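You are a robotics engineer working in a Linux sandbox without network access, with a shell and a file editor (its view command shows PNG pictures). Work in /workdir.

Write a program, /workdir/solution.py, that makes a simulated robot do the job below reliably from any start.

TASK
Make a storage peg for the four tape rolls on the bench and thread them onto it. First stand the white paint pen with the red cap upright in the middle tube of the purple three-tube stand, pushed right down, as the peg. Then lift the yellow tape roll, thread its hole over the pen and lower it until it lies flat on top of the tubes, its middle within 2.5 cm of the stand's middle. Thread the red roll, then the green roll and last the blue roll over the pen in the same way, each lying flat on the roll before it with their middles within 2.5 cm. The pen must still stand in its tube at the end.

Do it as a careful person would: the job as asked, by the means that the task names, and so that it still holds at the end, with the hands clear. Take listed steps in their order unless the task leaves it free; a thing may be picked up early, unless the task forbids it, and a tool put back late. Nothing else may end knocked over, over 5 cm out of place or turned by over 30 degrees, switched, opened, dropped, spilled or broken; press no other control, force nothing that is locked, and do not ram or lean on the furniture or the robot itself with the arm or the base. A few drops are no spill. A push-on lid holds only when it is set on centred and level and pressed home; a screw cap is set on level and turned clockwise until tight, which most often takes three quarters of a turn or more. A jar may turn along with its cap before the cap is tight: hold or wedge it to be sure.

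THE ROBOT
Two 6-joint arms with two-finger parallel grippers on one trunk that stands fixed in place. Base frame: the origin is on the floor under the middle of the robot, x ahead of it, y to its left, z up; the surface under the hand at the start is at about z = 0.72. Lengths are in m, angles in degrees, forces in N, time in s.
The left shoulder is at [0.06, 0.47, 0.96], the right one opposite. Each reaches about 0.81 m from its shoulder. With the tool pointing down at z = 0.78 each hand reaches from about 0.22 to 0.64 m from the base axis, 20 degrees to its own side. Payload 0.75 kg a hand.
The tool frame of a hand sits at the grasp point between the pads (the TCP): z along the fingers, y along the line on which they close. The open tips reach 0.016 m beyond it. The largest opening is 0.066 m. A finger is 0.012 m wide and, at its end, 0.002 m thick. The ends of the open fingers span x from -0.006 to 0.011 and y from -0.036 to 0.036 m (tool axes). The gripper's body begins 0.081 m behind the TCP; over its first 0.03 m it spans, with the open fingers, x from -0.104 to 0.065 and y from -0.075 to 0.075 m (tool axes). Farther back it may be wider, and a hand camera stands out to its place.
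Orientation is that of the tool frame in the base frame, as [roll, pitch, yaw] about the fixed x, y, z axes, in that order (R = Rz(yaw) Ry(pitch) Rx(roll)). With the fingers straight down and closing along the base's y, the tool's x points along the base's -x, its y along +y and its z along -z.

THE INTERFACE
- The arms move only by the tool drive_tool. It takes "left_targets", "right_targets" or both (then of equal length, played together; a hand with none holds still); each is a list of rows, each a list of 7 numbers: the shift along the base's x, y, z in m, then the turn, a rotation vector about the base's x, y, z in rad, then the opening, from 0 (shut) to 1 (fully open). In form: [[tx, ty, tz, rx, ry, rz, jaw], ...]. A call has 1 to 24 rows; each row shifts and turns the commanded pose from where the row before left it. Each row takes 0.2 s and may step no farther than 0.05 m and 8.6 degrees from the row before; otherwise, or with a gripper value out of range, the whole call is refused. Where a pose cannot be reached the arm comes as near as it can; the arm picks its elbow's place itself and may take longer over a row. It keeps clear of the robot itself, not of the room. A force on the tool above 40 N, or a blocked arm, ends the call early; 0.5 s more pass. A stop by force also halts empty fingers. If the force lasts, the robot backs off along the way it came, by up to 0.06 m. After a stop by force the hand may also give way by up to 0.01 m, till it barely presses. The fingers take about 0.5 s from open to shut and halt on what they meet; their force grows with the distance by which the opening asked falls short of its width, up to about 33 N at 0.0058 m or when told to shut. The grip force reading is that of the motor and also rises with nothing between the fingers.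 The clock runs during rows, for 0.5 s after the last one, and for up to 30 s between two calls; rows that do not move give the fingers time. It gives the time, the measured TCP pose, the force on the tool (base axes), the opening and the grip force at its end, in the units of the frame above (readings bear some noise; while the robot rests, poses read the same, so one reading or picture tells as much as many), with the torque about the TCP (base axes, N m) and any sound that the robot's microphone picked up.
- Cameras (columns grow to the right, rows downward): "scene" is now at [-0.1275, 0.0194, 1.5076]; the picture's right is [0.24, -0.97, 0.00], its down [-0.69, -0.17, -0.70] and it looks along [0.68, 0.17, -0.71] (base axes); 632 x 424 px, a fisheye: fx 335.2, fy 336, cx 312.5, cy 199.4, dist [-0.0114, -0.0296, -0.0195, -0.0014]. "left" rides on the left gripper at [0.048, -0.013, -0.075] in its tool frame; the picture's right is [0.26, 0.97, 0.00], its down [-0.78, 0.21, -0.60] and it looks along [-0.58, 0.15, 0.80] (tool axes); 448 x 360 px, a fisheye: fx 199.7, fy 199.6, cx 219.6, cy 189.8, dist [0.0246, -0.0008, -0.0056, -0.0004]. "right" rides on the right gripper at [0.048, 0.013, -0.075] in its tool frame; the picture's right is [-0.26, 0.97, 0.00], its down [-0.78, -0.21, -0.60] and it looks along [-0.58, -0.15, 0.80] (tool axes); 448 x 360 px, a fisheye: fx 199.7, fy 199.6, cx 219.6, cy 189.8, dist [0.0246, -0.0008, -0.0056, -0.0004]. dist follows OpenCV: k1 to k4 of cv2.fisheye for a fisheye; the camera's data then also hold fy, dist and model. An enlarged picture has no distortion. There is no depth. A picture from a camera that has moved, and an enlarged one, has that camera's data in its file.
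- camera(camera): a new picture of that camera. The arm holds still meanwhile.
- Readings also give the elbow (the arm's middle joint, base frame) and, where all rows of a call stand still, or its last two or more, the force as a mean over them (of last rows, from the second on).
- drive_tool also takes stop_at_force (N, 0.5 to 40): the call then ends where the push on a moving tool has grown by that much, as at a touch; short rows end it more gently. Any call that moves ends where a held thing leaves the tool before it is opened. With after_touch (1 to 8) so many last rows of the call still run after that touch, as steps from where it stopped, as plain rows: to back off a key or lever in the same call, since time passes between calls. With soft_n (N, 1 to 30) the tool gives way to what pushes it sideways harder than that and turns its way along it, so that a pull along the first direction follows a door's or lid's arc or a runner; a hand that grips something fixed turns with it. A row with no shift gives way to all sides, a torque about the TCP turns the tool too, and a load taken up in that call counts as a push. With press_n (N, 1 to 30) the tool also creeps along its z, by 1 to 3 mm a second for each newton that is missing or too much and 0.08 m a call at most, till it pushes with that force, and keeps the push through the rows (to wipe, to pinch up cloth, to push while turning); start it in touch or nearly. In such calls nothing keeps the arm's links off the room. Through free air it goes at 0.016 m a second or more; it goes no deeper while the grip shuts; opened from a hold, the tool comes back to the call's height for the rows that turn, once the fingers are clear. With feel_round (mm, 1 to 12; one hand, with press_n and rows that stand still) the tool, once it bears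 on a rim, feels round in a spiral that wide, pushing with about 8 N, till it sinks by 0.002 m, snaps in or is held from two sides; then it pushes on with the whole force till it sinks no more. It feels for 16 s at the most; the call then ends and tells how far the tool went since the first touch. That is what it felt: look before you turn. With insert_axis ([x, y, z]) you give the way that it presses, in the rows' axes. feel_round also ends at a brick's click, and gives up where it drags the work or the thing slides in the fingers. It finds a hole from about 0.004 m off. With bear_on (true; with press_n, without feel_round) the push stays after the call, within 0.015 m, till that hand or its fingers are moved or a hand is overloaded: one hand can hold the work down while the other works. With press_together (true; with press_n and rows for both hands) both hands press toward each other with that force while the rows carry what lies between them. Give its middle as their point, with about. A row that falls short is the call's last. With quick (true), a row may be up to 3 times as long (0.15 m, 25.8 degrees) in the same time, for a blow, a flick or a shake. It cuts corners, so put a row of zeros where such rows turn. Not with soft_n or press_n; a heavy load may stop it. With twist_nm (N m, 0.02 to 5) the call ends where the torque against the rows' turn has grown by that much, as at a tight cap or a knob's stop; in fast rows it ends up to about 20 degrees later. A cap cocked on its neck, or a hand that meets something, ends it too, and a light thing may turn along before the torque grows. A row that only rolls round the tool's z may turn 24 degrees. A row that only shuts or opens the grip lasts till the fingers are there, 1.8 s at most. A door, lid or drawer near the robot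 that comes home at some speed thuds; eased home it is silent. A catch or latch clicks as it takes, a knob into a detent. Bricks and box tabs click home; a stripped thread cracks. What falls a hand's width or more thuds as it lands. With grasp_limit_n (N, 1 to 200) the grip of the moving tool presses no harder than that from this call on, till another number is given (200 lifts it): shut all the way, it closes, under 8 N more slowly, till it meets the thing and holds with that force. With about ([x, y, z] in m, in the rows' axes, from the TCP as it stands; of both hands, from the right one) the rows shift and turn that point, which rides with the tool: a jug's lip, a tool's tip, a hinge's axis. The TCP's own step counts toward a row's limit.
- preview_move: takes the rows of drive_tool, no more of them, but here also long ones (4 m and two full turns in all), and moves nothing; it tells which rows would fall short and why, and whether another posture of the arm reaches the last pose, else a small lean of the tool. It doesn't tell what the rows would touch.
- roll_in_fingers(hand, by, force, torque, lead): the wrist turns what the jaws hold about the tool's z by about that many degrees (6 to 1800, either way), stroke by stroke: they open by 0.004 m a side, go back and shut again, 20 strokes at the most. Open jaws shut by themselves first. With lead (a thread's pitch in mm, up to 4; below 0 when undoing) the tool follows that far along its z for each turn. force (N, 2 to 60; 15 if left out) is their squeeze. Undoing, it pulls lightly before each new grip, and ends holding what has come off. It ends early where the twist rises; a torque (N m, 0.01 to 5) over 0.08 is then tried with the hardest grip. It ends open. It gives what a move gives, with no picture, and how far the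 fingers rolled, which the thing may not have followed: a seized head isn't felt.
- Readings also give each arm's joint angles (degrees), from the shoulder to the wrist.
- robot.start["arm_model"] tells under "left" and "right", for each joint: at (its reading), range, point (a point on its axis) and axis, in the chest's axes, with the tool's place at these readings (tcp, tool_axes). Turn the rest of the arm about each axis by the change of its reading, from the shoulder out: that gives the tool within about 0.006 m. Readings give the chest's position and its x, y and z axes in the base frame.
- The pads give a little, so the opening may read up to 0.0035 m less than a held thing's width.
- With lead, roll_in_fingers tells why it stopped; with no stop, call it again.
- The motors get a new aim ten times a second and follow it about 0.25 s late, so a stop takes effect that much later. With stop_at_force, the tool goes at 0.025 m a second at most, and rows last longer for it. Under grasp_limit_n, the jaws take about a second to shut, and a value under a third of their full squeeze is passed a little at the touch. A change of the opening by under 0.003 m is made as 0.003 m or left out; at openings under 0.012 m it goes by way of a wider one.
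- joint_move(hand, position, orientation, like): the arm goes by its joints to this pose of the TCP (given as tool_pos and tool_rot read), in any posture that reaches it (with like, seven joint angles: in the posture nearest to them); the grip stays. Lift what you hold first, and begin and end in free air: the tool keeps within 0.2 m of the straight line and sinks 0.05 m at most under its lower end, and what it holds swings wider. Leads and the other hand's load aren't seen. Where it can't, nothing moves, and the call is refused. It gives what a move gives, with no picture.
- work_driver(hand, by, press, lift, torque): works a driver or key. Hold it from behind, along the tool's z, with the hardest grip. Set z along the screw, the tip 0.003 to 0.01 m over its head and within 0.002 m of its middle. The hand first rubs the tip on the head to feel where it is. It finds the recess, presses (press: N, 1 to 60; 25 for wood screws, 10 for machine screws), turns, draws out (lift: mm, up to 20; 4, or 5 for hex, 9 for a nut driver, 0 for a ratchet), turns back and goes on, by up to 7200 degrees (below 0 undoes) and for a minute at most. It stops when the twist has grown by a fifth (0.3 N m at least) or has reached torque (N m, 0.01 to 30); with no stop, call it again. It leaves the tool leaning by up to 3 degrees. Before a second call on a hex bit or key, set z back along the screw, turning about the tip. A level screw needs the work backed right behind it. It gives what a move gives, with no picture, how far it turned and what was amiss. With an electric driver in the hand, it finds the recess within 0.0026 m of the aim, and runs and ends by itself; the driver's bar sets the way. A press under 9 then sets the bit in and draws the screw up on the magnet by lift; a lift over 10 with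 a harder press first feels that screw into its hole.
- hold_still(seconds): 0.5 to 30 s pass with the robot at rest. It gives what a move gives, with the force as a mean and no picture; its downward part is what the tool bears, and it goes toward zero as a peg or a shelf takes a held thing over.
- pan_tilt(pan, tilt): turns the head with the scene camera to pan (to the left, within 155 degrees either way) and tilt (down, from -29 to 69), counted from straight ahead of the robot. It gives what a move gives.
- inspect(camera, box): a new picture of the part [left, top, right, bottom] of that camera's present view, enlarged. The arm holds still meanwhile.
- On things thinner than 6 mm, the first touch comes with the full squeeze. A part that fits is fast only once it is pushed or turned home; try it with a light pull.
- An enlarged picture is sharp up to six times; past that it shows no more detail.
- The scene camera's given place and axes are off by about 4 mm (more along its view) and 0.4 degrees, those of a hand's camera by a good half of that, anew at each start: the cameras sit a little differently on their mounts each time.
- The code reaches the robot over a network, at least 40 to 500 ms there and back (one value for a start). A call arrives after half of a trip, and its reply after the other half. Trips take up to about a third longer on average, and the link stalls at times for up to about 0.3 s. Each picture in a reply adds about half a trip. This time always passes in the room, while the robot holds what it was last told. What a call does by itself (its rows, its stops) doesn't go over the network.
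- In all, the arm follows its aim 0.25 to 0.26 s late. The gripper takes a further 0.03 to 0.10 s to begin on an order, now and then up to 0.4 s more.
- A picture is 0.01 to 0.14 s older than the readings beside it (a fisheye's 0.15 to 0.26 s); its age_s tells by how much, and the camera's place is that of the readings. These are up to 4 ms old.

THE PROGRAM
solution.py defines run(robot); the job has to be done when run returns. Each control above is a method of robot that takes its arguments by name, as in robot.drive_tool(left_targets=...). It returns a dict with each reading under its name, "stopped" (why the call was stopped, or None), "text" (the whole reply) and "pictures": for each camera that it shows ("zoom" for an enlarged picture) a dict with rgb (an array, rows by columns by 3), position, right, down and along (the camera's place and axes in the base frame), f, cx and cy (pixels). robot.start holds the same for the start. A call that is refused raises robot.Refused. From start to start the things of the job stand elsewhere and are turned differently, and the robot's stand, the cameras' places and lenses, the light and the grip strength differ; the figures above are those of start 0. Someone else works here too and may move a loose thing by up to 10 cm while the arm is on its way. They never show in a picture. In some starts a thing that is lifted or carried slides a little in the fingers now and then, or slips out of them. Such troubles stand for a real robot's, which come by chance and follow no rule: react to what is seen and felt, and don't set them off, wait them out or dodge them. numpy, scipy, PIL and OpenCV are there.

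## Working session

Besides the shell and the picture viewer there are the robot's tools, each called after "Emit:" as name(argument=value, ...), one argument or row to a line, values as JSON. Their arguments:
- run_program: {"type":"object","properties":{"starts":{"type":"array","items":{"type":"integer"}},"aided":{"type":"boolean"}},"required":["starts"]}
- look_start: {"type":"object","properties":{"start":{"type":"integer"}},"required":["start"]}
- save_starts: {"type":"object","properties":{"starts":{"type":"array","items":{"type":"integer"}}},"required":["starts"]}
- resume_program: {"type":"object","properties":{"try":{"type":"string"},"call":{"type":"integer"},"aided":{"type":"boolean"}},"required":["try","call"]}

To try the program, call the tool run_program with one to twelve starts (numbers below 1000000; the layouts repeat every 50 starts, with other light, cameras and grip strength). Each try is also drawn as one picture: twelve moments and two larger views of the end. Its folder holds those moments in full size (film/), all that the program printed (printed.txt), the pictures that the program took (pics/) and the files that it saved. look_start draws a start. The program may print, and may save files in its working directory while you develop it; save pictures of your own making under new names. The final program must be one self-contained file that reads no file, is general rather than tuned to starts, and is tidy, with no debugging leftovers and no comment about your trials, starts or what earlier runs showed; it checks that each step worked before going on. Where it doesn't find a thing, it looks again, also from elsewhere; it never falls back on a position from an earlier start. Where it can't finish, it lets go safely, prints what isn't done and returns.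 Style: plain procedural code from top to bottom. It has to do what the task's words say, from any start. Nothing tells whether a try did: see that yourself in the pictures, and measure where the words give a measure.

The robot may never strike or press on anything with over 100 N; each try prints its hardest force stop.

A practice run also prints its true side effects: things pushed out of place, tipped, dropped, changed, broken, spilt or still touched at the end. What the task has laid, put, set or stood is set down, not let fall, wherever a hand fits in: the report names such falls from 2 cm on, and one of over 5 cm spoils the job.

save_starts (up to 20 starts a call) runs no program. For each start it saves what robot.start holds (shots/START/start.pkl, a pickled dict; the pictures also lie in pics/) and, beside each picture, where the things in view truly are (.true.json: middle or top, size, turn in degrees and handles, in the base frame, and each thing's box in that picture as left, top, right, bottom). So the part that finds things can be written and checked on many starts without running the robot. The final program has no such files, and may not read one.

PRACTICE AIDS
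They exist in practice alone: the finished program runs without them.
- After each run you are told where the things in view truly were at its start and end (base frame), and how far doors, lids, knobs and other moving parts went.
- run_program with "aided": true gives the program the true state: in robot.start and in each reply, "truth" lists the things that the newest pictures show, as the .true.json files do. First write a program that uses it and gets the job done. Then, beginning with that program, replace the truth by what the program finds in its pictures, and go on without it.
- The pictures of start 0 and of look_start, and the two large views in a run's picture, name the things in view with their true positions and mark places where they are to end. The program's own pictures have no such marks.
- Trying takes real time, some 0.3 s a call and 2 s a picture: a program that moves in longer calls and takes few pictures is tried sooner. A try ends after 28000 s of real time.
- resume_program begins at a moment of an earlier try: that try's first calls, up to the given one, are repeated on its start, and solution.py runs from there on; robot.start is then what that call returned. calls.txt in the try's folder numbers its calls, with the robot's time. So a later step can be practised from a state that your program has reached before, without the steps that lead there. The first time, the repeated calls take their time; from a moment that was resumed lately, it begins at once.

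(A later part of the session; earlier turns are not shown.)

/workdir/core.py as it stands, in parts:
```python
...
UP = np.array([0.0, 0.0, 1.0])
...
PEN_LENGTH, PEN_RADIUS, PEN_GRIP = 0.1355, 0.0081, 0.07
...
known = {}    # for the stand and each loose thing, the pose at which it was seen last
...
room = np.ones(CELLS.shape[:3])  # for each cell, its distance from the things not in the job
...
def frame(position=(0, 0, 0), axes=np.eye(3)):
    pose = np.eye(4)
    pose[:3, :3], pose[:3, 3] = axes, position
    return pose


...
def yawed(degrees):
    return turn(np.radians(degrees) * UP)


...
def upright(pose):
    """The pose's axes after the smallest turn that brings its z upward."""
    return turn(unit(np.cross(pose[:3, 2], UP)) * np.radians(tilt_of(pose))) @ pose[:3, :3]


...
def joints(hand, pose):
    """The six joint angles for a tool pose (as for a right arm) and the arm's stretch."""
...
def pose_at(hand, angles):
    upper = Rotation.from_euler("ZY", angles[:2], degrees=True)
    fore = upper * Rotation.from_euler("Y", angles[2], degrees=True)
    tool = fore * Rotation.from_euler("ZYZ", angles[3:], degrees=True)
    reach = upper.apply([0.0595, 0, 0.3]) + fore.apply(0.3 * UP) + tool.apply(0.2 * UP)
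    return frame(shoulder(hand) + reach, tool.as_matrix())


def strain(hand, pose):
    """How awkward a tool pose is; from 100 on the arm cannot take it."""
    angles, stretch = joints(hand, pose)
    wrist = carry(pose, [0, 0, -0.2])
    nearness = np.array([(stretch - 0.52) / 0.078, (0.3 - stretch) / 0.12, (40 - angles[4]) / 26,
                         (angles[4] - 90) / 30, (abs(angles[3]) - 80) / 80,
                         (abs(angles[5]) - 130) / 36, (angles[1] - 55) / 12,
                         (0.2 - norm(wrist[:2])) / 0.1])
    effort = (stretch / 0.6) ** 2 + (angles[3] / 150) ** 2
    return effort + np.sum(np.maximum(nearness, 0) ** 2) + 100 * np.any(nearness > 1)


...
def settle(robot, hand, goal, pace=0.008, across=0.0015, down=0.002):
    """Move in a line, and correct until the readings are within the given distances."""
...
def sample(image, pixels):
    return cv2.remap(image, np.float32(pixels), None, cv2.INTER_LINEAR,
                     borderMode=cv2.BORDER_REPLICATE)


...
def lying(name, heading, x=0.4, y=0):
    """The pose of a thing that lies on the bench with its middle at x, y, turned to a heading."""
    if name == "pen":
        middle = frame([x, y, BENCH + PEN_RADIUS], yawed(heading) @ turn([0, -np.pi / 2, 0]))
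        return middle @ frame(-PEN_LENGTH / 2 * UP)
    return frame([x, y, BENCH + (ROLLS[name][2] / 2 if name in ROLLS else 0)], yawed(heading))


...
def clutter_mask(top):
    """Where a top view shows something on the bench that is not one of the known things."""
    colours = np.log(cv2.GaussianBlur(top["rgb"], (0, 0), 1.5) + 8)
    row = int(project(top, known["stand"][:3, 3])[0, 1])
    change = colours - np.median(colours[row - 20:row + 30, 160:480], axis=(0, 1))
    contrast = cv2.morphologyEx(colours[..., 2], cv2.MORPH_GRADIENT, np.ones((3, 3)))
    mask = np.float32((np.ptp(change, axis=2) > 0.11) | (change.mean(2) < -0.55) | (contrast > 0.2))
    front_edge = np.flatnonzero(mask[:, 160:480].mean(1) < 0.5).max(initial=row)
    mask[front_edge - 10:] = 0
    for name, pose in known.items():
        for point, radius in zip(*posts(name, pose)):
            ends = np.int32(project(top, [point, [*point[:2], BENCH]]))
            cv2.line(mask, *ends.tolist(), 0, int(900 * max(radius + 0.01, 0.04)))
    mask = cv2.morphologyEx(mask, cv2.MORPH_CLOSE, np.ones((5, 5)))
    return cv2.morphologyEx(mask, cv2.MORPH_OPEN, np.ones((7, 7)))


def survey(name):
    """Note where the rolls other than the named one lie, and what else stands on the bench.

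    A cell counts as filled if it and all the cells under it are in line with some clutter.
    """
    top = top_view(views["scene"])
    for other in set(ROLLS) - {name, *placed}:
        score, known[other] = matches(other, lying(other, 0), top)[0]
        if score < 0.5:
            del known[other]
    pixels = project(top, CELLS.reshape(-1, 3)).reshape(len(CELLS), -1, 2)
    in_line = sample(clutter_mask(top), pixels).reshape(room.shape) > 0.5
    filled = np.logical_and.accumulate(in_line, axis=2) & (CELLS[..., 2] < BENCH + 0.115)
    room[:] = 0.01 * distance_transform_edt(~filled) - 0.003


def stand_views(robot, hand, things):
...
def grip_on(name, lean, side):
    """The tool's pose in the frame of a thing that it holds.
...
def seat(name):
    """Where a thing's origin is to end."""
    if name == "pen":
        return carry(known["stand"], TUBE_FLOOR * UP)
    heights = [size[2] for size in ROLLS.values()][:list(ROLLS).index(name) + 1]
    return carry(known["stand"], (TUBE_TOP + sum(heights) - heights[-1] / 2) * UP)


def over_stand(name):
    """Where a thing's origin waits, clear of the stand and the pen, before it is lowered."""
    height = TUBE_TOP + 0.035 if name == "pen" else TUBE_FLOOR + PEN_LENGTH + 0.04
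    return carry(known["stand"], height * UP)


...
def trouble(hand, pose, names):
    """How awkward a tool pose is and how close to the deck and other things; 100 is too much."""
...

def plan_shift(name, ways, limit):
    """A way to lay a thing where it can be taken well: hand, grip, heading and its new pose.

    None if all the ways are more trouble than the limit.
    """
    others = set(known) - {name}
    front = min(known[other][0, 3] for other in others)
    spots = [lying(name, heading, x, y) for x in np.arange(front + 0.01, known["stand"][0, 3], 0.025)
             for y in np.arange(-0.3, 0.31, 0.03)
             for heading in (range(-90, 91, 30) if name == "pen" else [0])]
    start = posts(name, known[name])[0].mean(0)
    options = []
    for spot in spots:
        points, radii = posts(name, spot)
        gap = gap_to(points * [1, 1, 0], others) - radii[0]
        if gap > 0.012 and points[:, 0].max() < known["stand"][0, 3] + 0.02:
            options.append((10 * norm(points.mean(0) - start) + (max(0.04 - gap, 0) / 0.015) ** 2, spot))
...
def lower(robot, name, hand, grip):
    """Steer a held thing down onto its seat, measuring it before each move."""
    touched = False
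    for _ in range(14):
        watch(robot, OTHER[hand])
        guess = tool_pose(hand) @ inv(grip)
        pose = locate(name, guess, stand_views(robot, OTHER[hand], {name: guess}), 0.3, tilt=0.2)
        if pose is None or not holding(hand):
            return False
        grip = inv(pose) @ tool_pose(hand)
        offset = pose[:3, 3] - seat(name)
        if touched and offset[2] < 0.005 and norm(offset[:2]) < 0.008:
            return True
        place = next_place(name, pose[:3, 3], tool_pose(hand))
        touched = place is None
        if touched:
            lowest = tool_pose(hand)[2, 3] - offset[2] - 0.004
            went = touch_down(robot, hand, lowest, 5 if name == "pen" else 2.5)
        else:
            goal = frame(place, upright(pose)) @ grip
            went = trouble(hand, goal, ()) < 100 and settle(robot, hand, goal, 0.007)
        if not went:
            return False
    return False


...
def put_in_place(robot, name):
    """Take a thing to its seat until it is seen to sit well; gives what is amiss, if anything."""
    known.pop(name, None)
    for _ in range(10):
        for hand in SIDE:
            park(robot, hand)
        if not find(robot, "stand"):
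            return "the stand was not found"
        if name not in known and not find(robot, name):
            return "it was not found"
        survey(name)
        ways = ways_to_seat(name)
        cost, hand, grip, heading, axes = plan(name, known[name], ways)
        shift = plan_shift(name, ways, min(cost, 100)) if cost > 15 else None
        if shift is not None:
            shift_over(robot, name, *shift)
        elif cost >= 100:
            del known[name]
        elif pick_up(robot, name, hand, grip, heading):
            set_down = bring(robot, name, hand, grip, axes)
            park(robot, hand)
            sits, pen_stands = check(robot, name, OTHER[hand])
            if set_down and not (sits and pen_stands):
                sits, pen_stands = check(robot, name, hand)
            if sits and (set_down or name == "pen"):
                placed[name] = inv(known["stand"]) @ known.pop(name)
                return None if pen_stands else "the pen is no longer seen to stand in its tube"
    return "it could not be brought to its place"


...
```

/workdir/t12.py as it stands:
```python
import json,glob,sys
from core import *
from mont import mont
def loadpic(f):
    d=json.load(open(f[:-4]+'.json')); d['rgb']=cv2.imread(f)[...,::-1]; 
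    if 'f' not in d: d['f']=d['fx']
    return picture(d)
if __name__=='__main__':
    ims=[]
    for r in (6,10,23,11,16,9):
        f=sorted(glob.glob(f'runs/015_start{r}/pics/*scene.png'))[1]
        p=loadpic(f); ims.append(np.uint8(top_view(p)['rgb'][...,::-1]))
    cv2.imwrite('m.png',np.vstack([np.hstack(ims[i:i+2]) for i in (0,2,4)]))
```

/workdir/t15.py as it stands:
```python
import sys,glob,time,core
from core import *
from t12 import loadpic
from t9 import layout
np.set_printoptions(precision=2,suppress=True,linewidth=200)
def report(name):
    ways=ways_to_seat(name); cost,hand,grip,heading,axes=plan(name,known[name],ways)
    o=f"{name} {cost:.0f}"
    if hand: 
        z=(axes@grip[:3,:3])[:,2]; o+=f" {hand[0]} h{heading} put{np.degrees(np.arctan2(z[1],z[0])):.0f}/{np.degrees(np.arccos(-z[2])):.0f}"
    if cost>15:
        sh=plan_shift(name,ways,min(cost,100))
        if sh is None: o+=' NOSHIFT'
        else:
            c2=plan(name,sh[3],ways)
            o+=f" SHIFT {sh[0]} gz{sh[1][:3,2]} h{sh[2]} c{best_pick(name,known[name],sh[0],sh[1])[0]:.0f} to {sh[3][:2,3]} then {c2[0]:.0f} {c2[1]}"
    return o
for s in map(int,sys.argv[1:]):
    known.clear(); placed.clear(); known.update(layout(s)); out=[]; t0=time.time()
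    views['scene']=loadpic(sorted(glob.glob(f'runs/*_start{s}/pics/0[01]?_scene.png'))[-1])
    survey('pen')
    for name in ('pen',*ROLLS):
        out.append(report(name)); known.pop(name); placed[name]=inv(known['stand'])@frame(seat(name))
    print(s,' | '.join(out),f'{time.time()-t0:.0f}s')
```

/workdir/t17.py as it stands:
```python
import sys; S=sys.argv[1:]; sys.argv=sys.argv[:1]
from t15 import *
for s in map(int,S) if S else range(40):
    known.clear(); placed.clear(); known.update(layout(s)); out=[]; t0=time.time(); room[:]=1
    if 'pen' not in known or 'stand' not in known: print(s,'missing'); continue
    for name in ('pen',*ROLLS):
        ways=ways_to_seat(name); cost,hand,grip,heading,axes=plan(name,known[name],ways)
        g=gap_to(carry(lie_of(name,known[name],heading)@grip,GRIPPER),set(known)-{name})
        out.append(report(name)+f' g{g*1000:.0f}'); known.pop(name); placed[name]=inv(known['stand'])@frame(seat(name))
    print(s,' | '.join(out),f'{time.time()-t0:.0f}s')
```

```bash
cd /workdir && python3 - <<'E'
s=open('core.py').read()
def rep(a,b,n=1):
    global s
    assert s.count(a)==n,(s.count(a),a)
    s=s.replace(a,b)
rep('TUBE_FLOOR + PEN_LENGTH + 0.04\n','TUBE_FLOOR + PEN_LENGTH + 0.06\n')
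rep('''    effort = (stretch / 0.6) ** 2 + (angles[3] / 150) ** 2
''','''    effort = (stretch / 0.6) ** 2 + (max(stretch - 0.57, 0) / 0.007) ** 2 + (angles[3] / 150) ** 2
''')
rep('''            goal = frame(place, upright(pose)) @ grip
            went = trouble(hand, goal, ()) < 100 and settle(robot, hand, goal, 0.007)
''','''            goals = {yaw: frame(place, yawed(yaw) @ upright(pose)) @ grip for yaw in range(-40, 41, 10)}
            goal = goals[min(goals, key=lambda yaw: trouble(hand, goals[yaw], ()) + abs(yaw) / 4)]
            went = trouble(hand, goal, ()) < 100 and settle(robot, hand, goal, 0.007)
''')
open('core.py','w').write(s)
E
python3 t17.py 0 2 3 9 10 18 20 22 23 24 33 37 39| cut -c1-300
```

```text
0 pen 5 l h0 put-80/50 g30 | yellow 5 l h30 put-65/45 g48 | red 5 l h-20 put-65/45 g96 | green 4 l h-60 put-65/45 g233 | blue 5 r h70 put55/45 g115 1s
2 pen 4 l h0 put-80/50 g75 | yellow 4 l h-70 put-75/45 g47 | red 5 l h-20 put-75/45 g48 | green 4 l h-50 put-75/45 g195 | blue 6 r h70 put40/45 g241 1s
3 pen 8 l h0 put-80/60 g66 | yellow 6 l h-90 put-75/45 g87 | red 5 l h-30 put-75/45 g84 | green 4 l h-60 put-75/45 g117 | blue 6 r h70 put35/50 g214 1s
9 pen 4 l h0 put-80/50 g49 | yellow 5 l h40 put-75/45 g73 | red 5 l h-10 put-75/45 g53 | green 4 l h-60 put-70/45 g239 | blue 7 r h70 put35/50 g171 1s
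10 pen 5 l h0 put-75/50 g109 | yellow 6 l h-80 put-55/45 g59 | red 5 r h-10 put65/45 g79 | green 5 l h-60 put-55/45 g231 | blue 4 r h60 put65/45 g165 1s
18 pen 8 l h0 put-80/60 g53 | yellow 5 l h-80 put-75/45 g50 | red 5 l h-20 put-75/45 g85 | green 4 l h-50 put-75/45 g265 | blue 5 r h70 put60/45 g157 1s
20 pen 5 r h0 put80/50 g79 | yellow 7 l h30 put-35/50 g90 | red 4 r h-20 put75/45 g81 | green 6 l h-60 put-35/50 g356 | blue 4 r h60 put70/45 g77 1s
22 pen 5 l h0 put-80/50 g26 | yellow 5 l h30 put-70/45 g151 | red 5 l h-20 put-70/45 g90 | green 4 l h-60 put-70/45 g189 | blue 5 r h70 put60/45 g151 1s
23 pen 4 l h0 put-75/50 g104 | yellow 4 l h-70 put-70/45 g33 | red 5 l h-30 put-70/45 g83 | green 4 l h-50 put-70/45 g178 | blue 21 r h70 put40/50 NOSHIFT g219 1s
24 pen 5 r h0 put75/50 g97 | yellow 5 l h20 put-65/45 g118 | red 5 r h-20 put60/45 g37 | green 4 l h-60 put-65/45 g205 | blue 5 r h70 put60/45 g242 1s
33 pen 8 l h0 put-80/60 g71 | yellow 5 l h-80 put-75/45 g30 | red 4 l h-20 put-75/45 g80 | green 4 l h-70 put-75/45 g218 | blue 6 r h-20 put35/50 g151 1s
37 pen 5 l h0 put-80/50 g75 | yellow 5 l h30 put-65/45 g137 | red 5 r h-10 put70/45 g113 | green 4 l h-50 put-65/45 g338 | blue 4 r h60 put70/45 g175 1s
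39 pen 4 l h0 put-80/50 g67 | yellow 4 l h-70 put-75/45 g51 | red 5 l h-20 put-75/45 g50 | green 4 l h-60 put-75/45 g116 | blue 8 r h80 put40/50 g264 1s
```

```bash
cd /workdir && python3 - <<'E'
from core import *
np.set_printoptions(precision=3,suppress=True,linewidth=200)
known['stand']=frame([0.4774,0.1286,0.7223])
for lean in (45,50):
  g=grip_on('blue',lean,-1)
  for h in (35,40,45,50,55):
    T=frame(over_stand('blue')-0.02*UP,yawed(h))@g; q,st=joints('right',T)
    print(lean,h,T[:3,3],q.round(),round(st,4),round(strain('right',T),1), joints('right',frame(seat('blue'),yawed(h))@g)[1].round(4))
for q in ([55,60,33,-13,40,16],[54,60,33,-9,45,12]):
    T=pose_at('right',np.array(q,float)); print(T[:3,3],joints('right',T), np.degrees(np.arccos(-T[2,2])), np.degrees(np.arctan2(T[1,2],T[0,2])))
E
grep -n -B1 -A3 '^ *#\?196\b' runs/021_start39/calls.txt | cut -c1-600
```

```text
45 35 [0.5   0.095 0.921] [ 56.  56.  37. -21.  46.  30.] 0.5911 10.9 0.5831
45 40 [0.502 0.097 0.921] [ 55.  56.  37. -15.  44.  22.] 0.5906 10.4 0.5826
45 45 [0.505 0.099 0.921] [54. 56. 36. -9. 43. 13.] 0.5914 11.2 0.5835
45 50 [0.508 0.102 0.921] [52. 57. 34. -3. 43.  4.] 0.5937 13.4 0.5857
45 55 [0.51  0.105 0.921] [51. 59. 30.  4. 45. -5.] 0.5973 17.3 0.5894
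50 35 [0.499 0.094 0.921] [ 57.  52.  47. -28.  36.  38.] 0.577 2.5 0.5704
50 40 [0.501 0.096 0.921] [ 55.  52.  47. -21.  34.  28.] 0.576 2.3 0.5694
50 45 [0.504 0.098 0.921] [ 54.  52.  47. -13.  32.  17.] 0.5766 2.5 0.57
50 50 [0.507 0.101 0.921] [52. 53. 46. -4. 32.  5.] 0.5788 3.2 0.5722
50 55 [0.509 0.104 0.921] [51. 54. 43.  5. 33. -7.] 0.5824 4.8 0.5759
[0.506 0.116 0.91 ] (array([ 55.,  60.,  33., -13.,  40.,  16.]), np.float64(0.5949324043790292)) 48.27574775944115 43.82913599142747
[0.503 0.102 0.896] (array([54., 60., 33., -9., 45., 12.]), np.float64(0.5949324043790292)) 42.73914503024409 44.619440936419736
195-195 237.7 s drive_tool
196:196 241.0 s drive_tool
197-197 243.8 s drive_tool
198-198 243.9 s inspect
199-199 244.1 s inspect
```

```bash
cd /workdir && python3 - <<'E'
s=open('core.py').read()
def rep(a,b,n=1):
    global s
    assert s.count(a)==n,(s.count(a),a)
    s=s.replace(a,b)
rep('''    """Where a top view shows something on the bench that is not one of the known things."""''',
'''    """Where a top view shows things on the bench other than the known ones; x of the bench's front."""''')
rep('''    front_edge = np.flatnonzero(mask[:, 160:480].mean(1) < 0.5).max(initial=row)
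    mask[front_edge - 10:] = 0
''','''    last_row = np.flatnonzero(mask[:, 160:480].mean(1) < 0.5).max(initial=row)
    mask[last_row - 10:] = 0
''')
rep('''    return cv2.morphologyEx(mask, cv2.MORPH_OPEN, np.ones((7, 7)))
''','''    return cv2.morphologyEx(mask, cv2.MORPH_OPEN, np.ones((7, 7))), 0.8 - last_row / 400
''')
rep('''    A cell counts as filled if it and all the cells under it are in line with some clutter.
''','''    A cell counts as filled if it and all the cells under it are in line with some clutter.
    Gives the x of the bench's front.
''')
rep('''    in_line = sample(clutter_mask(top), pixels).reshape(room.shape) > 0.5
''','''    mask, front = clutter_mask(top)
    in_line = sample(mask, pixels).reshape(room.shape) > 0.5
''')
rep('''    room[:] = 0.01 * distance_transform_edt(~filled) - 0.003
''','''    room[:] = 0.01 * distance_transform_edt(~filled) - 0.003
    return front
''')
rep('def plan_shift(name, ways, limit):','def plan_shift(name, ways, front, limit):')
rep('''    front = min(known[other][0, 3] for other in others)
    spots = [lying(name, heading, x, y) for x in np.arange(front + 0.01, known["stand"][0, 3], 0.025)
''','''    spots = [lying(name, heading, x, y) for x in np.arange(front + 0.05, known["stand"][0, 3], 0.025)
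''')
rep('        survey(name)\n','        front = survey(name)\n')
rep('plan_shift(name, ways, min(cost, 100))','plan_shift(name, ways, front, min(cost, 100))')
open('core.py','w').write(s)
E
sed -i 's/plan_shift(name,ways,min(cost,100))/plan_shift(name,ways,FR[0],min(cost,100))/; s/^def report/FR=[0.3]\ndef report/; s/^    survey(.pen.)$/    FR[0]=survey("pen"); print(FR)/' t15.py; python3 t15.py 6 10 23 11 16 9 26 13 39 | cut -c1-330
```

```text
[np.float64(0.24)]
6 pen 262 r h0 put80/60 SHIFT right gz[-0.97  0.    0.26] h0 c5 to [ 0.37 -0.36] then 4 right | yellow 6 l h-90 put-80/45 | red 6 r h90 put85/45 | green 4 l h-60 put-80/45 | blue 4 r h-30 put80/45 2s
[np.float64(0.31250000000000006)]
10 pen 5 l h0 put-75/50 | yellow 6 l h-80 put-55/45 | red 5 r h-10 put65/45 | green 5 l h-60 put-55/45 | blue 4 r h60 put65/45 1s
[np.float64(0.30500000000000005)]
23 pen 4 l h0 put-75/50 | yellow 4 l h-70 put-70/45 | red 5 l h-20 put-70/45 | green 4 l h-50 put-70/45 | blue 21 r h-20 put40/50 SHIFT right gz[ 0.34  0.   -0.94] h50 c2 to [ 0.43 -0.06] then 5 left 7s
[np.float64(0.25)]
11 pen 26 l h0 put-80/60 NOSHIFT | yellow 5 l h-90 put-75/45 | red 6 l h-90 put-75/45 | green 4 l h-60 put-75/45 | blue 5 r h-20 put60/45 2s
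[np.float64(0.23750000000000004)]
16 pen 263 l h0 put-85/60 SHIFT left gz[-0.97  0.    0.26] h0 c4 to [0.37 0.18] then 5 left | yellow 7 l h-90 put-80/45 | red 6 r h90 put85/45 | green 5 l h-70 put-80/45 | blue 4 r h-30 put80/45 2s
[np.float64(0.31500000000000006)]
9 pen 4 l h0 put-80/50 | yellow 5 l h-70 put-70/45 | red 5 l h-10 put-75/45 | green 4 l h-60 put-70/45 | blue 7 r h-10 put35/50 1s
[np.float64(0.23750000000000004)]
26 pen 263 r h0 put80/60 SHIFT right gz[-0.97  0.    0.26] h0 c5 to [ 0.29 -0.1 ] then 7 left | yellow 6 l h-90 put-80/45 | red 6 r h90 put85/45 | green 4 l h-70 put-80/45 | blue 4 r h70 put80/45 2s
[np.float64(0.26250000000000007)]
13 pen 8 r h0 put80/60 | yellow 6 r h40 put80/45 | red 5 r h80 put75/45 | green 5 l h-70 put-60/45 | blue 4 r h70 put75/45 1s
[np.float64(0.31500000000000006)]
39 pen 4 l h0 put-80/50 | yellow 4 l h-70 put-75/45 | red 5 l h-20 put-75/45 | green 4 l h-60 put-75/45 | blue 8 r h80 put40/50 1s
```

```bash
cd /workdir; ls; wc -l core.py; cat core.py | sed -n 1,420p
```

```text
aik.py
base.py
cal.pkl
col.py
core.py
core_v0.py
core_v1.py
core_v2.py
core_v3.py
dbg.py
exp1.py
exp2.py
exp3.py
exp4.py
exp5.py
exp6.py
exp7.py
firsts.py
kin.py
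lib0.py
m.png
m_pen.png
m_stand.png
mont.py
mov0.py
pics
pl.sh
runs
shots
solution.py
start0
summ.py
t1.py
t10.py
t11.py
t12.py
t13.py
t14.py
t15.py
t16.py
t17.py
t2.py
t3.py
t4.py
t5.py
t6.py
t7.py
t8.py
t9.py
view.py
vis0.py
954 core.py
"""Stand the paint pen in the stand's middle tube and thread the four tape rolls onto it.

Poses are 4 x 4 matrices in the base frame. Things are measured by fitting their outlines to
enlarged pictures. A hand is steered onto a thing by its own camera; what it holds is steered
to its place by the other hand's camera and the scene camera, both lined up on the stand.
"""
import cv2
import numpy as np
from numpy.linalg import inv, norm
from scipy.ndimage import distance_transform_edt
from scipy.spatial.transform import Rotation

BENCH = 0.72
UP = np.array([0.0, 0.0, 1.0])
SIDE = {"left": -1, "right": 1}
OTHER = {"left": "right", "right": "left"}
FULL_OPENING, NARROW_OPENING, TIGHT_OPENING = 0.066, 0.034, 0.024
CARRY_HEIGHT = 0.92
# The front and the top of the robot's own deck.
DECK_FRONT, DECK_TOP = 0.186, 0.835
# Cross-sections of the gripper: z in the tool frame, and its extent toward +x, -x and each y.
GRIPPER_SECTIONS = [(0.016, 0.008, 0.006, 0.021), (-0.005, 0.01, 0.008, 0.024),
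                    (-0.025, 0.011, 0.018, 0.03), (-0.045, 0.016, 0.028, 0.04),
                    (-0.068, 0.057, 0.028, 0.04), (-0.082, 0.057, 0.028, 0.07),
                    (-0.1, 0.05, 0.1, 0.07), (-0.12, 0.04, 0.106, 0.06),
                    (-0.14, 0.035, 0.1, 0.05), (-0.17, 0.035, 0.04, 0.04)]
GRIPPER = np.array([[(front if np.cos(a) > 0 else back) * np.cos(a), side * np.sin(a), z]
                    for z, front, back, side in GRIPPER_SECTIONS for a in np.arange(20) * np.pi / 10])
# The middles of the cells, 1 cm wide, into which the space over the bench is divided.
CELLS = np.moveaxis(np.mgrid[0.1:0.8:0.01, -0.8:0.8:0.01, BENCH:BENCH + 0.2:0.01], 0, -1)

# Rolls in their order: outer radius, outer radius of the card core, height. Origin in the middle.
ROLLS = {"yellow": (0.045, 0.035, 0.02), "red": (0.045, 0.035, 0.02),
         "green": (0.045, 0.035, 0.02), "blue": (0.048, 0.0375, 0.012)}
# The stand has its origin under its middle and its tubes along y.
TUBE_TOP, TUBE_FLOOR, TUBE_PITCH = 0.048, 0.008, 0.05
# The pen has its origin at its foot and z toward the cap.
PEN_LENGTH, PEN_RADIUS, PEN_GRIP = 0.1355, 0.0081, 0.07
# How far the fingers may lean in a grip, so that the hand clears the pen, and the trouble of each.
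PEN_LEANS, ROLL_LEANS = [(40, 0), (35, 0.5), (30, 1)], [(45, 0), (50, 0.5), (40, 2)]
# Lowest hue, highest hue and lowest saturation of each colour.
COLOURS = {"yellow": (41, 70, 0.4), "red": (-18, 14, 0.4), "green": (85, 155, 0.25),
           "blue": (205, 243, 0.35), "purple": (246, 295, 0.33)}

reading = {}  # the newest readings of the robot
way = {}      # for each hand, the way in which each joint turned last
jaw = {}      # for each hand, the opening asked last
views = {}    # for each camera, a whole picture; a hand camera's pose is that in its tool frame
known = {}    # for the stand and each loose thing, the pose at which it was seen last
placed = {}   # for each thing that is in its place, its pose in the stand's frame
tried = []    # the tool poses at which a hand has set out to grip something
room = np.ones(CELLS.shape[:3])  # for each cell, its distance from the things not in the job


# ---------------------------------------------------------------- poses

def frame(position=(0, 0, 0), axes=np.eye(3)):
    pose = np.eye(4)
    pose[:3, :3], pose[:3, 3] = axes, position
    return pose


def turn(vector):
    return Rotation.from_rotvec(vector).as_matrix()


def yawed(degrees):
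    return turn(np.radians(degrees) * UP)


def unit(vector):
    return vector / max(norm(vector), 1e-12)


def carry(pose, points):
    return np.asarray(points) @ pose[:3, :3].T + pose[:3, 3]


def between(a, b):
    """The shift and the turn, both in base axes, that lead from pose a to pose b."""
    return np.r_[b[:3, 3] - a[:3, 3], Rotation.from_matrix(b[:3, :3] @ a[:3, :3].T).as_rotvec()]


def moved(pose, step):
    return frame(pose[:3, 3] + step[:3], turn(step[3:]) @ pose[:3, :3])


def raised(pose, height):
    return frame(height * UP) @ pose


def tilt_of(pose):
    return np.degrees(np.arccos(np.clip(pose[2, 2], -1, 1)))


def upright(pose):
    """The pose's axes after the smallest turn that brings its z upward."""
    return turn(unit(np.cross(pose[:3, 2], UP)) * np.radians(tilt_of(pose))) @ pose[:3, :3]


def pointing(heading, lean):
    """Tool axes with the fingers leaning from straight down toward a heading, camera below."""
    return yawed(heading) @ turn([0, np.radians(180 - lean), 0])


# ---------------------------------------------------------------- arms

def shoulder(hand):
    return np.array([0.06, -0.47 * SIDE[hand], 0.96])


def joints(hand, pose):
    """The six joint angles for a tool pose (as for a right arm) and the arm's stretch."""
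    wrist = carry(pose, [0, 0, -0.2]) - shoulder(hand)
    upper, fore, kink, stretch = np.hypot(0.0595, 0.3), 0.3, np.arctan2(0.0595, 0.3), norm(wrist)
    at_shoulder, at_elbow = np.arccos(np.clip(
        [(upper**2 + stretch**2 - fore**2) / (2 * upper * stretch),
         (upper**2 + fore**2 - stretch**2) / (2 * upper * fore)], -1, 1))
    base = np.arctan2(wrist[1], wrist[0])
    lift = np.arctan2(norm(wrist[:2]), wrist[2]) - at_shoulder - kink
    elbow = np.pi - at_elbow + kink
    rest = Rotation.from_euler("ZY", [base, lift + elbow]).as_matrix().T @ pose[:3, :3]
    wrist_angles = [np.arctan2(rest[1, 2], rest[0, 2]), np.arccos(np.clip(rest[2, 2], -1, 1)),
                    np.arctan2(rest[2, 1], -rest[2, 0])]
    return np.degrees([base, lift, elbow, *wrist_angles]), stretch


def pose_at(hand, angles):
    upper = Rotation.from_euler("ZY", angles[:2], degrees=True)
    fore = upper * Rotation.from_euler("Y", angles[2], degrees=True)
    tool = fore * Rotation.from_euler("ZYZ", angles[3:], degrees=True)
    reach = upper.apply([0.0595, 0, 0.3]) + fore.apply(0.3 * UP) + tool.apply(0.2 * UP)
    return frame(shoulder(hand) + reach, tool.as_matrix())


def strain(hand, pose):
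    """How awkward a tool pose is; from 100 on the arm cannot take it."""
    angles, stretch = joints(hand, pose)
    wrist = carry(pose, [0, 0, -0.2])
    nearness = np.array([(stretch - 0.52) / 0.078, (0.3 - stretch) / 0.12, (40 - angles[4]) / 26,
                         (angles[4] - 90) / 30, (abs(angles[3]) - 80) / 80,
                         (abs(angles[5]) - 130) / 36, (angles[1] - 55) / 12,
                         (0.2 - norm(wrist[:2])) / 0.1])
    effort = (stretch / 0.6) ** 2 + (max(stretch - 0.57, 0) / 0.007) ** 2 + (angles[3] / 150) ** 2
    return effort + np.sum(np.maximum(nearness, 0) ** 2) + 100 * np.any(nearness > 1)


def tool_pose(hand):
    axes = Rotation.from_euler("xyz", reading[hand + "_tool_rot"], degrees=True).as_matrix()
    return frame(reading[hand + "_tool_pos"], axes)


def aim_for(hand, pose):
    """The command that holds the tool at a pose: friction makes each joint trail its aim."""
    angles, stretch = joints(hand, pose)
    return pose_at(hand, angles + way[hand] * [0.1, 3.7 * stretch**2, 0.4, 0.2, 0.2, 0.1])


def drive(robot, hand, rows, **options):
    """Play rows of shifts and turns; False if the robot stopped early."""
    for first in range(0, len(rows), 24):
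        targets = [[*map(float, row), jaw[hand]] for row in rows[first:first + 24]]
        try:
            reading.update(robot.drive_tool(**{hand + "_targets": targets}, **options))
        except robot.Refused:
            return False
        if reading["stopped"]:
            return False
    return True


def follow(robot, hand, path):
    """Lead the tool from where it is through a list of poses."""
    angles, aim, rows = joints(hand, tool_pose(hand))[0], aim_for(hand, tool_pose(hand)), []
    for pose in path:
        before, angles = angles, joints(hand, pose)[0]
        way[hand] = np.where(abs(angles - before) > 0.06, np.sign(angles - before), way[hand])
        step, aim = between(aim, aim_for(hand, pose)), aim_for(hand, pose)
        parts = 1 + int(max(norm(step[:3]) / 0.049, norm(step[3:]) / 0.148))
        rows += [step / parts] * parts
    return drive(robot, hand, rows)


def line(start, goal, pace):
    step = between(start, goal)
    count = 1 + int(max(norm(step[:3]) / pace, norm(step[3:]) / 0.1))
    return [moved(start, step * (i + 1) / count) for i in range(count)]


def arc(hand, start, goal, pace):
    """A path on which the joints turn evenly while the tool's height changes evenly too."""
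    a, b = joints(hand, start)[0], joints(hand, goal)[0]
    count = 1 + int(max(norm(between(start, goal)[:3]) / pace, max(abs(b - a)) / (200 * pace)))
    shares = np.arange(1, count + 1) / count
    path = [pose_at(hand, a + share * (b - a)) for share in shares]
    heights = start[2, 3] + shares * (goal[2, 3] - start[2, 3])
    return [raised(pose, height - pose[2, 3]) for pose, height in zip(path, heights)]


def move(robot, hand, goal, pace=0.02):
    return follow(robot, hand, line(tool_pose(hand), goal, pace))


def settle(robot, hand, goal, pace=0.008, across=0.0015, down=0.002):
    """Move in a line, and correct until the readings are within the given distances."""
    for _ in range(4):
        if not move(robot, hand, goal, pace):
            return False
        miss = between(tool_pose(hand), goal)
        if norm(miss[:2]) < across and abs(miss[2]) < down:
            break
    return True


def touch_down(robot, hand, lowest, force):
    """Let the tool creep down till it bears on something or has sunk to a height; then ease off."""
    start = tool_pose(hand)
    for count in range(7):
        before = tool_pose(hand)[2, 3]
        if not drive(robot, hand, [np.zeros(6)] * 5, press_n=force, insert_axis=[0, 0, -1]):
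            return False
        after = tool_pose(hand)[2, 3]
        if after < lowest or (count and before - after < 0.001):
            break
    way[hand] = np.sign(joints(hand, raised(start, -0.01))[0] - joints(hand, start)[0])
    return move(robot, hand, raised(tool_pose(hand), 0.0008 * force))


def set_opening(robot, hand, width):
    jaw[hand] = float(min(width / FULL_OPENING, 1))
    return drive(robot, hand, [np.zeros(6)] * 2)


def holding(hand):
    return jaw[hand] == 0 and 0.003 < reading[hand + "_gripper_width"] < 0.022


def at_height(pose, height):
    return raised(pose, max(height - pose[2, 3], 0))


def travel(robot, hand, goal, pace=0.04, height=CARRY_HEIGHT):
    """Go straight up, and then across to above a goal, clear of the things on the bench."""
    start = at_height(tool_pose(hand), height)
    rise = line(tool_pose(hand), start, pace / 2) if tool_pose(hand)[2, 3] < height - 0.01 else []
    return follow(robot, hand, rise + arc(hand, start, at_height(goal, height), pace))


def park(robot, hand):
    """Take a hand up and to its own side, out of the way and out of the scene camera's view."""
    goal = frame([0.33, -0.48 * SIDE[hand], 0.98], pointing(15 * SIDE[hand], 10))
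    if norm(between(tool_pose(hand), goal)[:3]) > 0.05:
        travel(robot, hand, goal)


# ---------------------------------------------------------------- pictures

def picture(data):
    axes = np.c_[data["right"], data["down"], data["along"]]
    return {"rgb": np.asarray(data["rgb"], np.float32), "dist": data.get("dist"),
            "pose": frame(data["position"], Rotation.from_matrix(axes).as_matrix()),
            "f": np.array([data["f"], data.get("fy", data["f"])]),
            "centre": np.array([data["cx"], data["cy"]])}


def project(pic, points):
    local = carry(inv(pic["pose"]), np.atleast_2d(points))
    if pic["dist"] is None:
        return pic["centre"] + pic["f"] * local[:, :2] / np.maximum(local[:, 2:], 0.01)
    radius = norm(local[:, :2], axis=1, keepdims=True) + 1e-12
    angle = np.arctan2(radius, local[:, 2:])
    bent = angle * np.polyval([*pic["dist"][::-1], 1], angle**2)
    return pic["centre"] + pic["f"] * local[:, :2] * bent / radius


def whole_view(robot, camera):
    pic = picture(robot.camera(camera=camera)["pictures"][camera])
    mount = pic["pose"] if camera == "scene" else inv(tool_pose(camera)) @ pic["pose"]
    views[camera] = {**pic, "pose": mount}
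    return pic


def close_view(robot, camera, things, margin=14):
    """An enlarged picture of some things, given by name and pose; None if they are out of view."""
    view = dict(views[camera])
    if camera != "scene":
        view["pose"] = tool_pose(camera) @ view["pose"]
    points = np.vstack([carry(pose, outline) for name, pose in things.items()
                        for _, _, outline in outlines(name, pose, view)])
    pixels, size = project(view, points), view["rgb"].shape[1::-1]
    low, high = np.clip([pixels.min(0) - margin, pixels.max(0) + margin], 0, size).astype(int)
    if min(high - low) < 24:
        return None
    try:
        reply = robot.inspect(camera=camera, box=[*low.tolist(), *high.tolist()])
    except robot.Refused:
        return None
    return picture(reply["pictures"]["zoom"])


def top_view(pic):
    """A whole picture, redrawn as if its camera looked straight down on the bench."""
    eye, scale = pic["pose"][:3, 3], 400
    rows, columns = np.mgrid[:280, :640]
    points = np.c_[0.8 - rows.ravel() / scale, 0.8 - columns.ravel() / scale,
                   np.full(rows.size, BENCH)]
    pixels = project(pic, points).reshape(280, 640, 2).astype(np.float32)
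    return {"rgb": cv2.remap(pic["rgb"], pixels, None, cv2.INTER_LINEAR), "dist": None,
            "pose": frame(eye, [[0, -1, 0], [-1, 0, 0], [0, 0, -1]]),
            "f": np.full(2, scale * (eye[2] - BENCH)), "centre": scale * (0.8 - eye[1::-1])}


def colour_mask(pic, colour):
    if colour not in pic:
        hue, saturation, value = cv2.split(cv2.cvtColor(
            cv2.GaussianBlur(pic["rgb"] / 255, (0, 0), 0.7), cv2.COLOR_RGB2HSV))
        low, high, least = COLOURS[colour]
        pic[colour] = np.float32(((hue - low) % 360 < high - low) & (saturation > least)
                                 & (saturation * value > 0.06))
    return pic[colour]


# ---------------------------------------------------------------- outlines of the things

def circle(radius, z, y=0):
    angles = np.linspace(0, 2 * np.pi, 40, endpoint=False)
    return np.c_[radius * np.cos(angles), y + radius * np.sin(angles), np.full(40, z)]


def cylinder(eye, radius, low, high, y=0, faces=(True, True)):
    """The outline of a cylinder along z as seen from eye, with or without its two end faces."""
    half = np.arccos(min(1, radius / np.hypot(eye[0], eye[1] - y)))
    near, far = np.linspace(-half, half, 24), np.linspace(-half, half - 2 * np.pi, 24)
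    lower = far if faces[0] and eye[2] < low else near
    upper = far if faces[1] and eye[2] > high else near
    angles = np.r_[lower, upper[::-1]] + np.arctan2(eye[1] - y, eye[0])
    return np.c_[radius * np.cos(angles), y + radius * np.sin(angles), np.repeat([low, high], 24)]


def plate(eye):
    """The outline of the stand's foot, a slab with rounded edges, as seen from eye."""
    ball = np.vstack([circle(np.cos(a), np.sin(a))[::4] for a in np.linspace(-1.5, 1.5, 7)])
    points = np.vstack([[x, y, z] + 0.0023 * ball for x in (-0.0324, 0.0324)
                        for y in (-0.0724, 0.0724) for z in (0.0023, 0.0053)])
    shadow = (points - eye)[:, :2] / (points - eye)[:, 2:]
    return points[cv2.convexHull(np.float32(1000 * shadow), returnPoints=False)[:, 0]]


def outlines(name, pose, pic):
    """A thing's outlines in its own frame: colour (None: any edge), whether a hole, points.

    The first has the thing's colour; those of another colour belong to what covers the thing.
    """
    eye = carry(inv(pose), pic["pose"][:3, 3])
    if name == "stand":
        places = (-TUBE_PITCH, 0, TUBE_PITCH)
        tubes = [("purple", False, cylinder(eye, 0.0154, TUBE_FLOOR, TUBE_TOP, y)) for y in places]
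        mouths = [(None, True, circle(0.011, TUBE_TOP, y)) for y in places]
        covers = [(roll, False, carry(placed[roll], outlines(roll, pose @ placed[roll], pic)[0][2]))
                  for roll in ROLLS if roll in placed]
        return [("purple", False, plate(eye))] + tubes + mouths + covers
    if name in ("pen", "cap"):
        cap = ("red", False, cylinder(eye, 0.0086, 0.096, PEN_LENGTH, faces=(False, True)))
        band = ("red", False, cylinder(eye, PEN_RADIUS, 0.0775, 0.086, faces=(False, False)))
        barrel = (None, False, cylinder(eye, PEN_RADIUS, 0, 0.0775, faces=(True, False)))
        return [cap] if name == "cap" else [cap, band, barrel]
    radius, core, height = ROLLS[name]
    return [(name, False, cylinder(eye, radius, -height / 2, height / 2)),
            (name, True, circle(core, np.sign(eye[2]) * height / 2))]


def silhouette(parts, pose, pic, corner, size):
    """Where the colour of a thing with these outlines should show in a window of the picture."""
    image = np.zeros(size[::-1], np.float32)
    for colour, hole, outline in parts:
        if colour:
            pixels = np.clip(project(pic, carry(pose, outline)) - corner, -5000, 5000)
            cv2.fillPoly(image, [np.int32(pixels.round())], float(colour == parts[0][0] and not hole))
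    return image


def matches(name, pose, pic, count=1):
    """The best shifts of a thing across a picture, by its colour: a list of (score, pose)."""
    parts = outlines(name, pose, pic)
    colour, _, main = parts[0]
    pixels = np.vstack([project(pic, carry(pose, outline)) for _, _, outline in parts])
    depth = carry(inv(pic["pose"]) @ pose, main.mean(0))[2]
    rim = 1 + int(0.009 * pic["f"][0] / max(depth, 0.05))
    corner = np.maximum(pixels.min(0), -200).astype(int) - rim
    size = np.maximum(np.minimum(pixels.max(0), 850).astype(int) + rim - corner, 8)
    shape = silhouette(parts, pose, pic, corner, size)
    near, far = (cv2.dilate(shape, np.ones((2 * width + 1,) * 2)) for width in (rim // 3, rim))
    shape -= far - near
    mask = np.pad(colour_mask(pic, colour), [(size[1] // 2,) * 2, (size[0] // 2,) * 2])
    scores = cv2.matchTemplate(mask, shape, cv2.TM_CCORR) / max((shape > 0).sum(), 1)
    found = []
    for _ in range(count):
        _, score, _, place = cv2.minMaxLoc(scores)
        shift = (place - size // 2 - corner) * depth / pic["f"]
        found.append((score, frame(pic["pose"][:3, :2] @ shift) @ pose))
        cv2.circle(scores, place, 4 * rim, -1, -1)
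    return found


def sample(image, pixels):
    return cv2.remap(image, np.float32(pixels), None, cv2.INTER_LINEAR,
                     borderMode=cv2.BORDER_REPLICATE)


def edges(name, pose, pic, reach):
    """Look across the outlines, reach pixels each way, for their edges in the picture.

    Gives points of the thing, the normals and pixels of their edges, and how many were sought.
    """
    size = np.array(pic["rgb"].shape[1::-1])
    parts = outlines(name, pose, pic)
    shape = silhouette(parts, pose, pic, 0, size)
    steps = np.arange(-reach - 3, reach + 3.1, 0.5)
    found, sought = [], 0
    for colour, hole, outline in parts:
```

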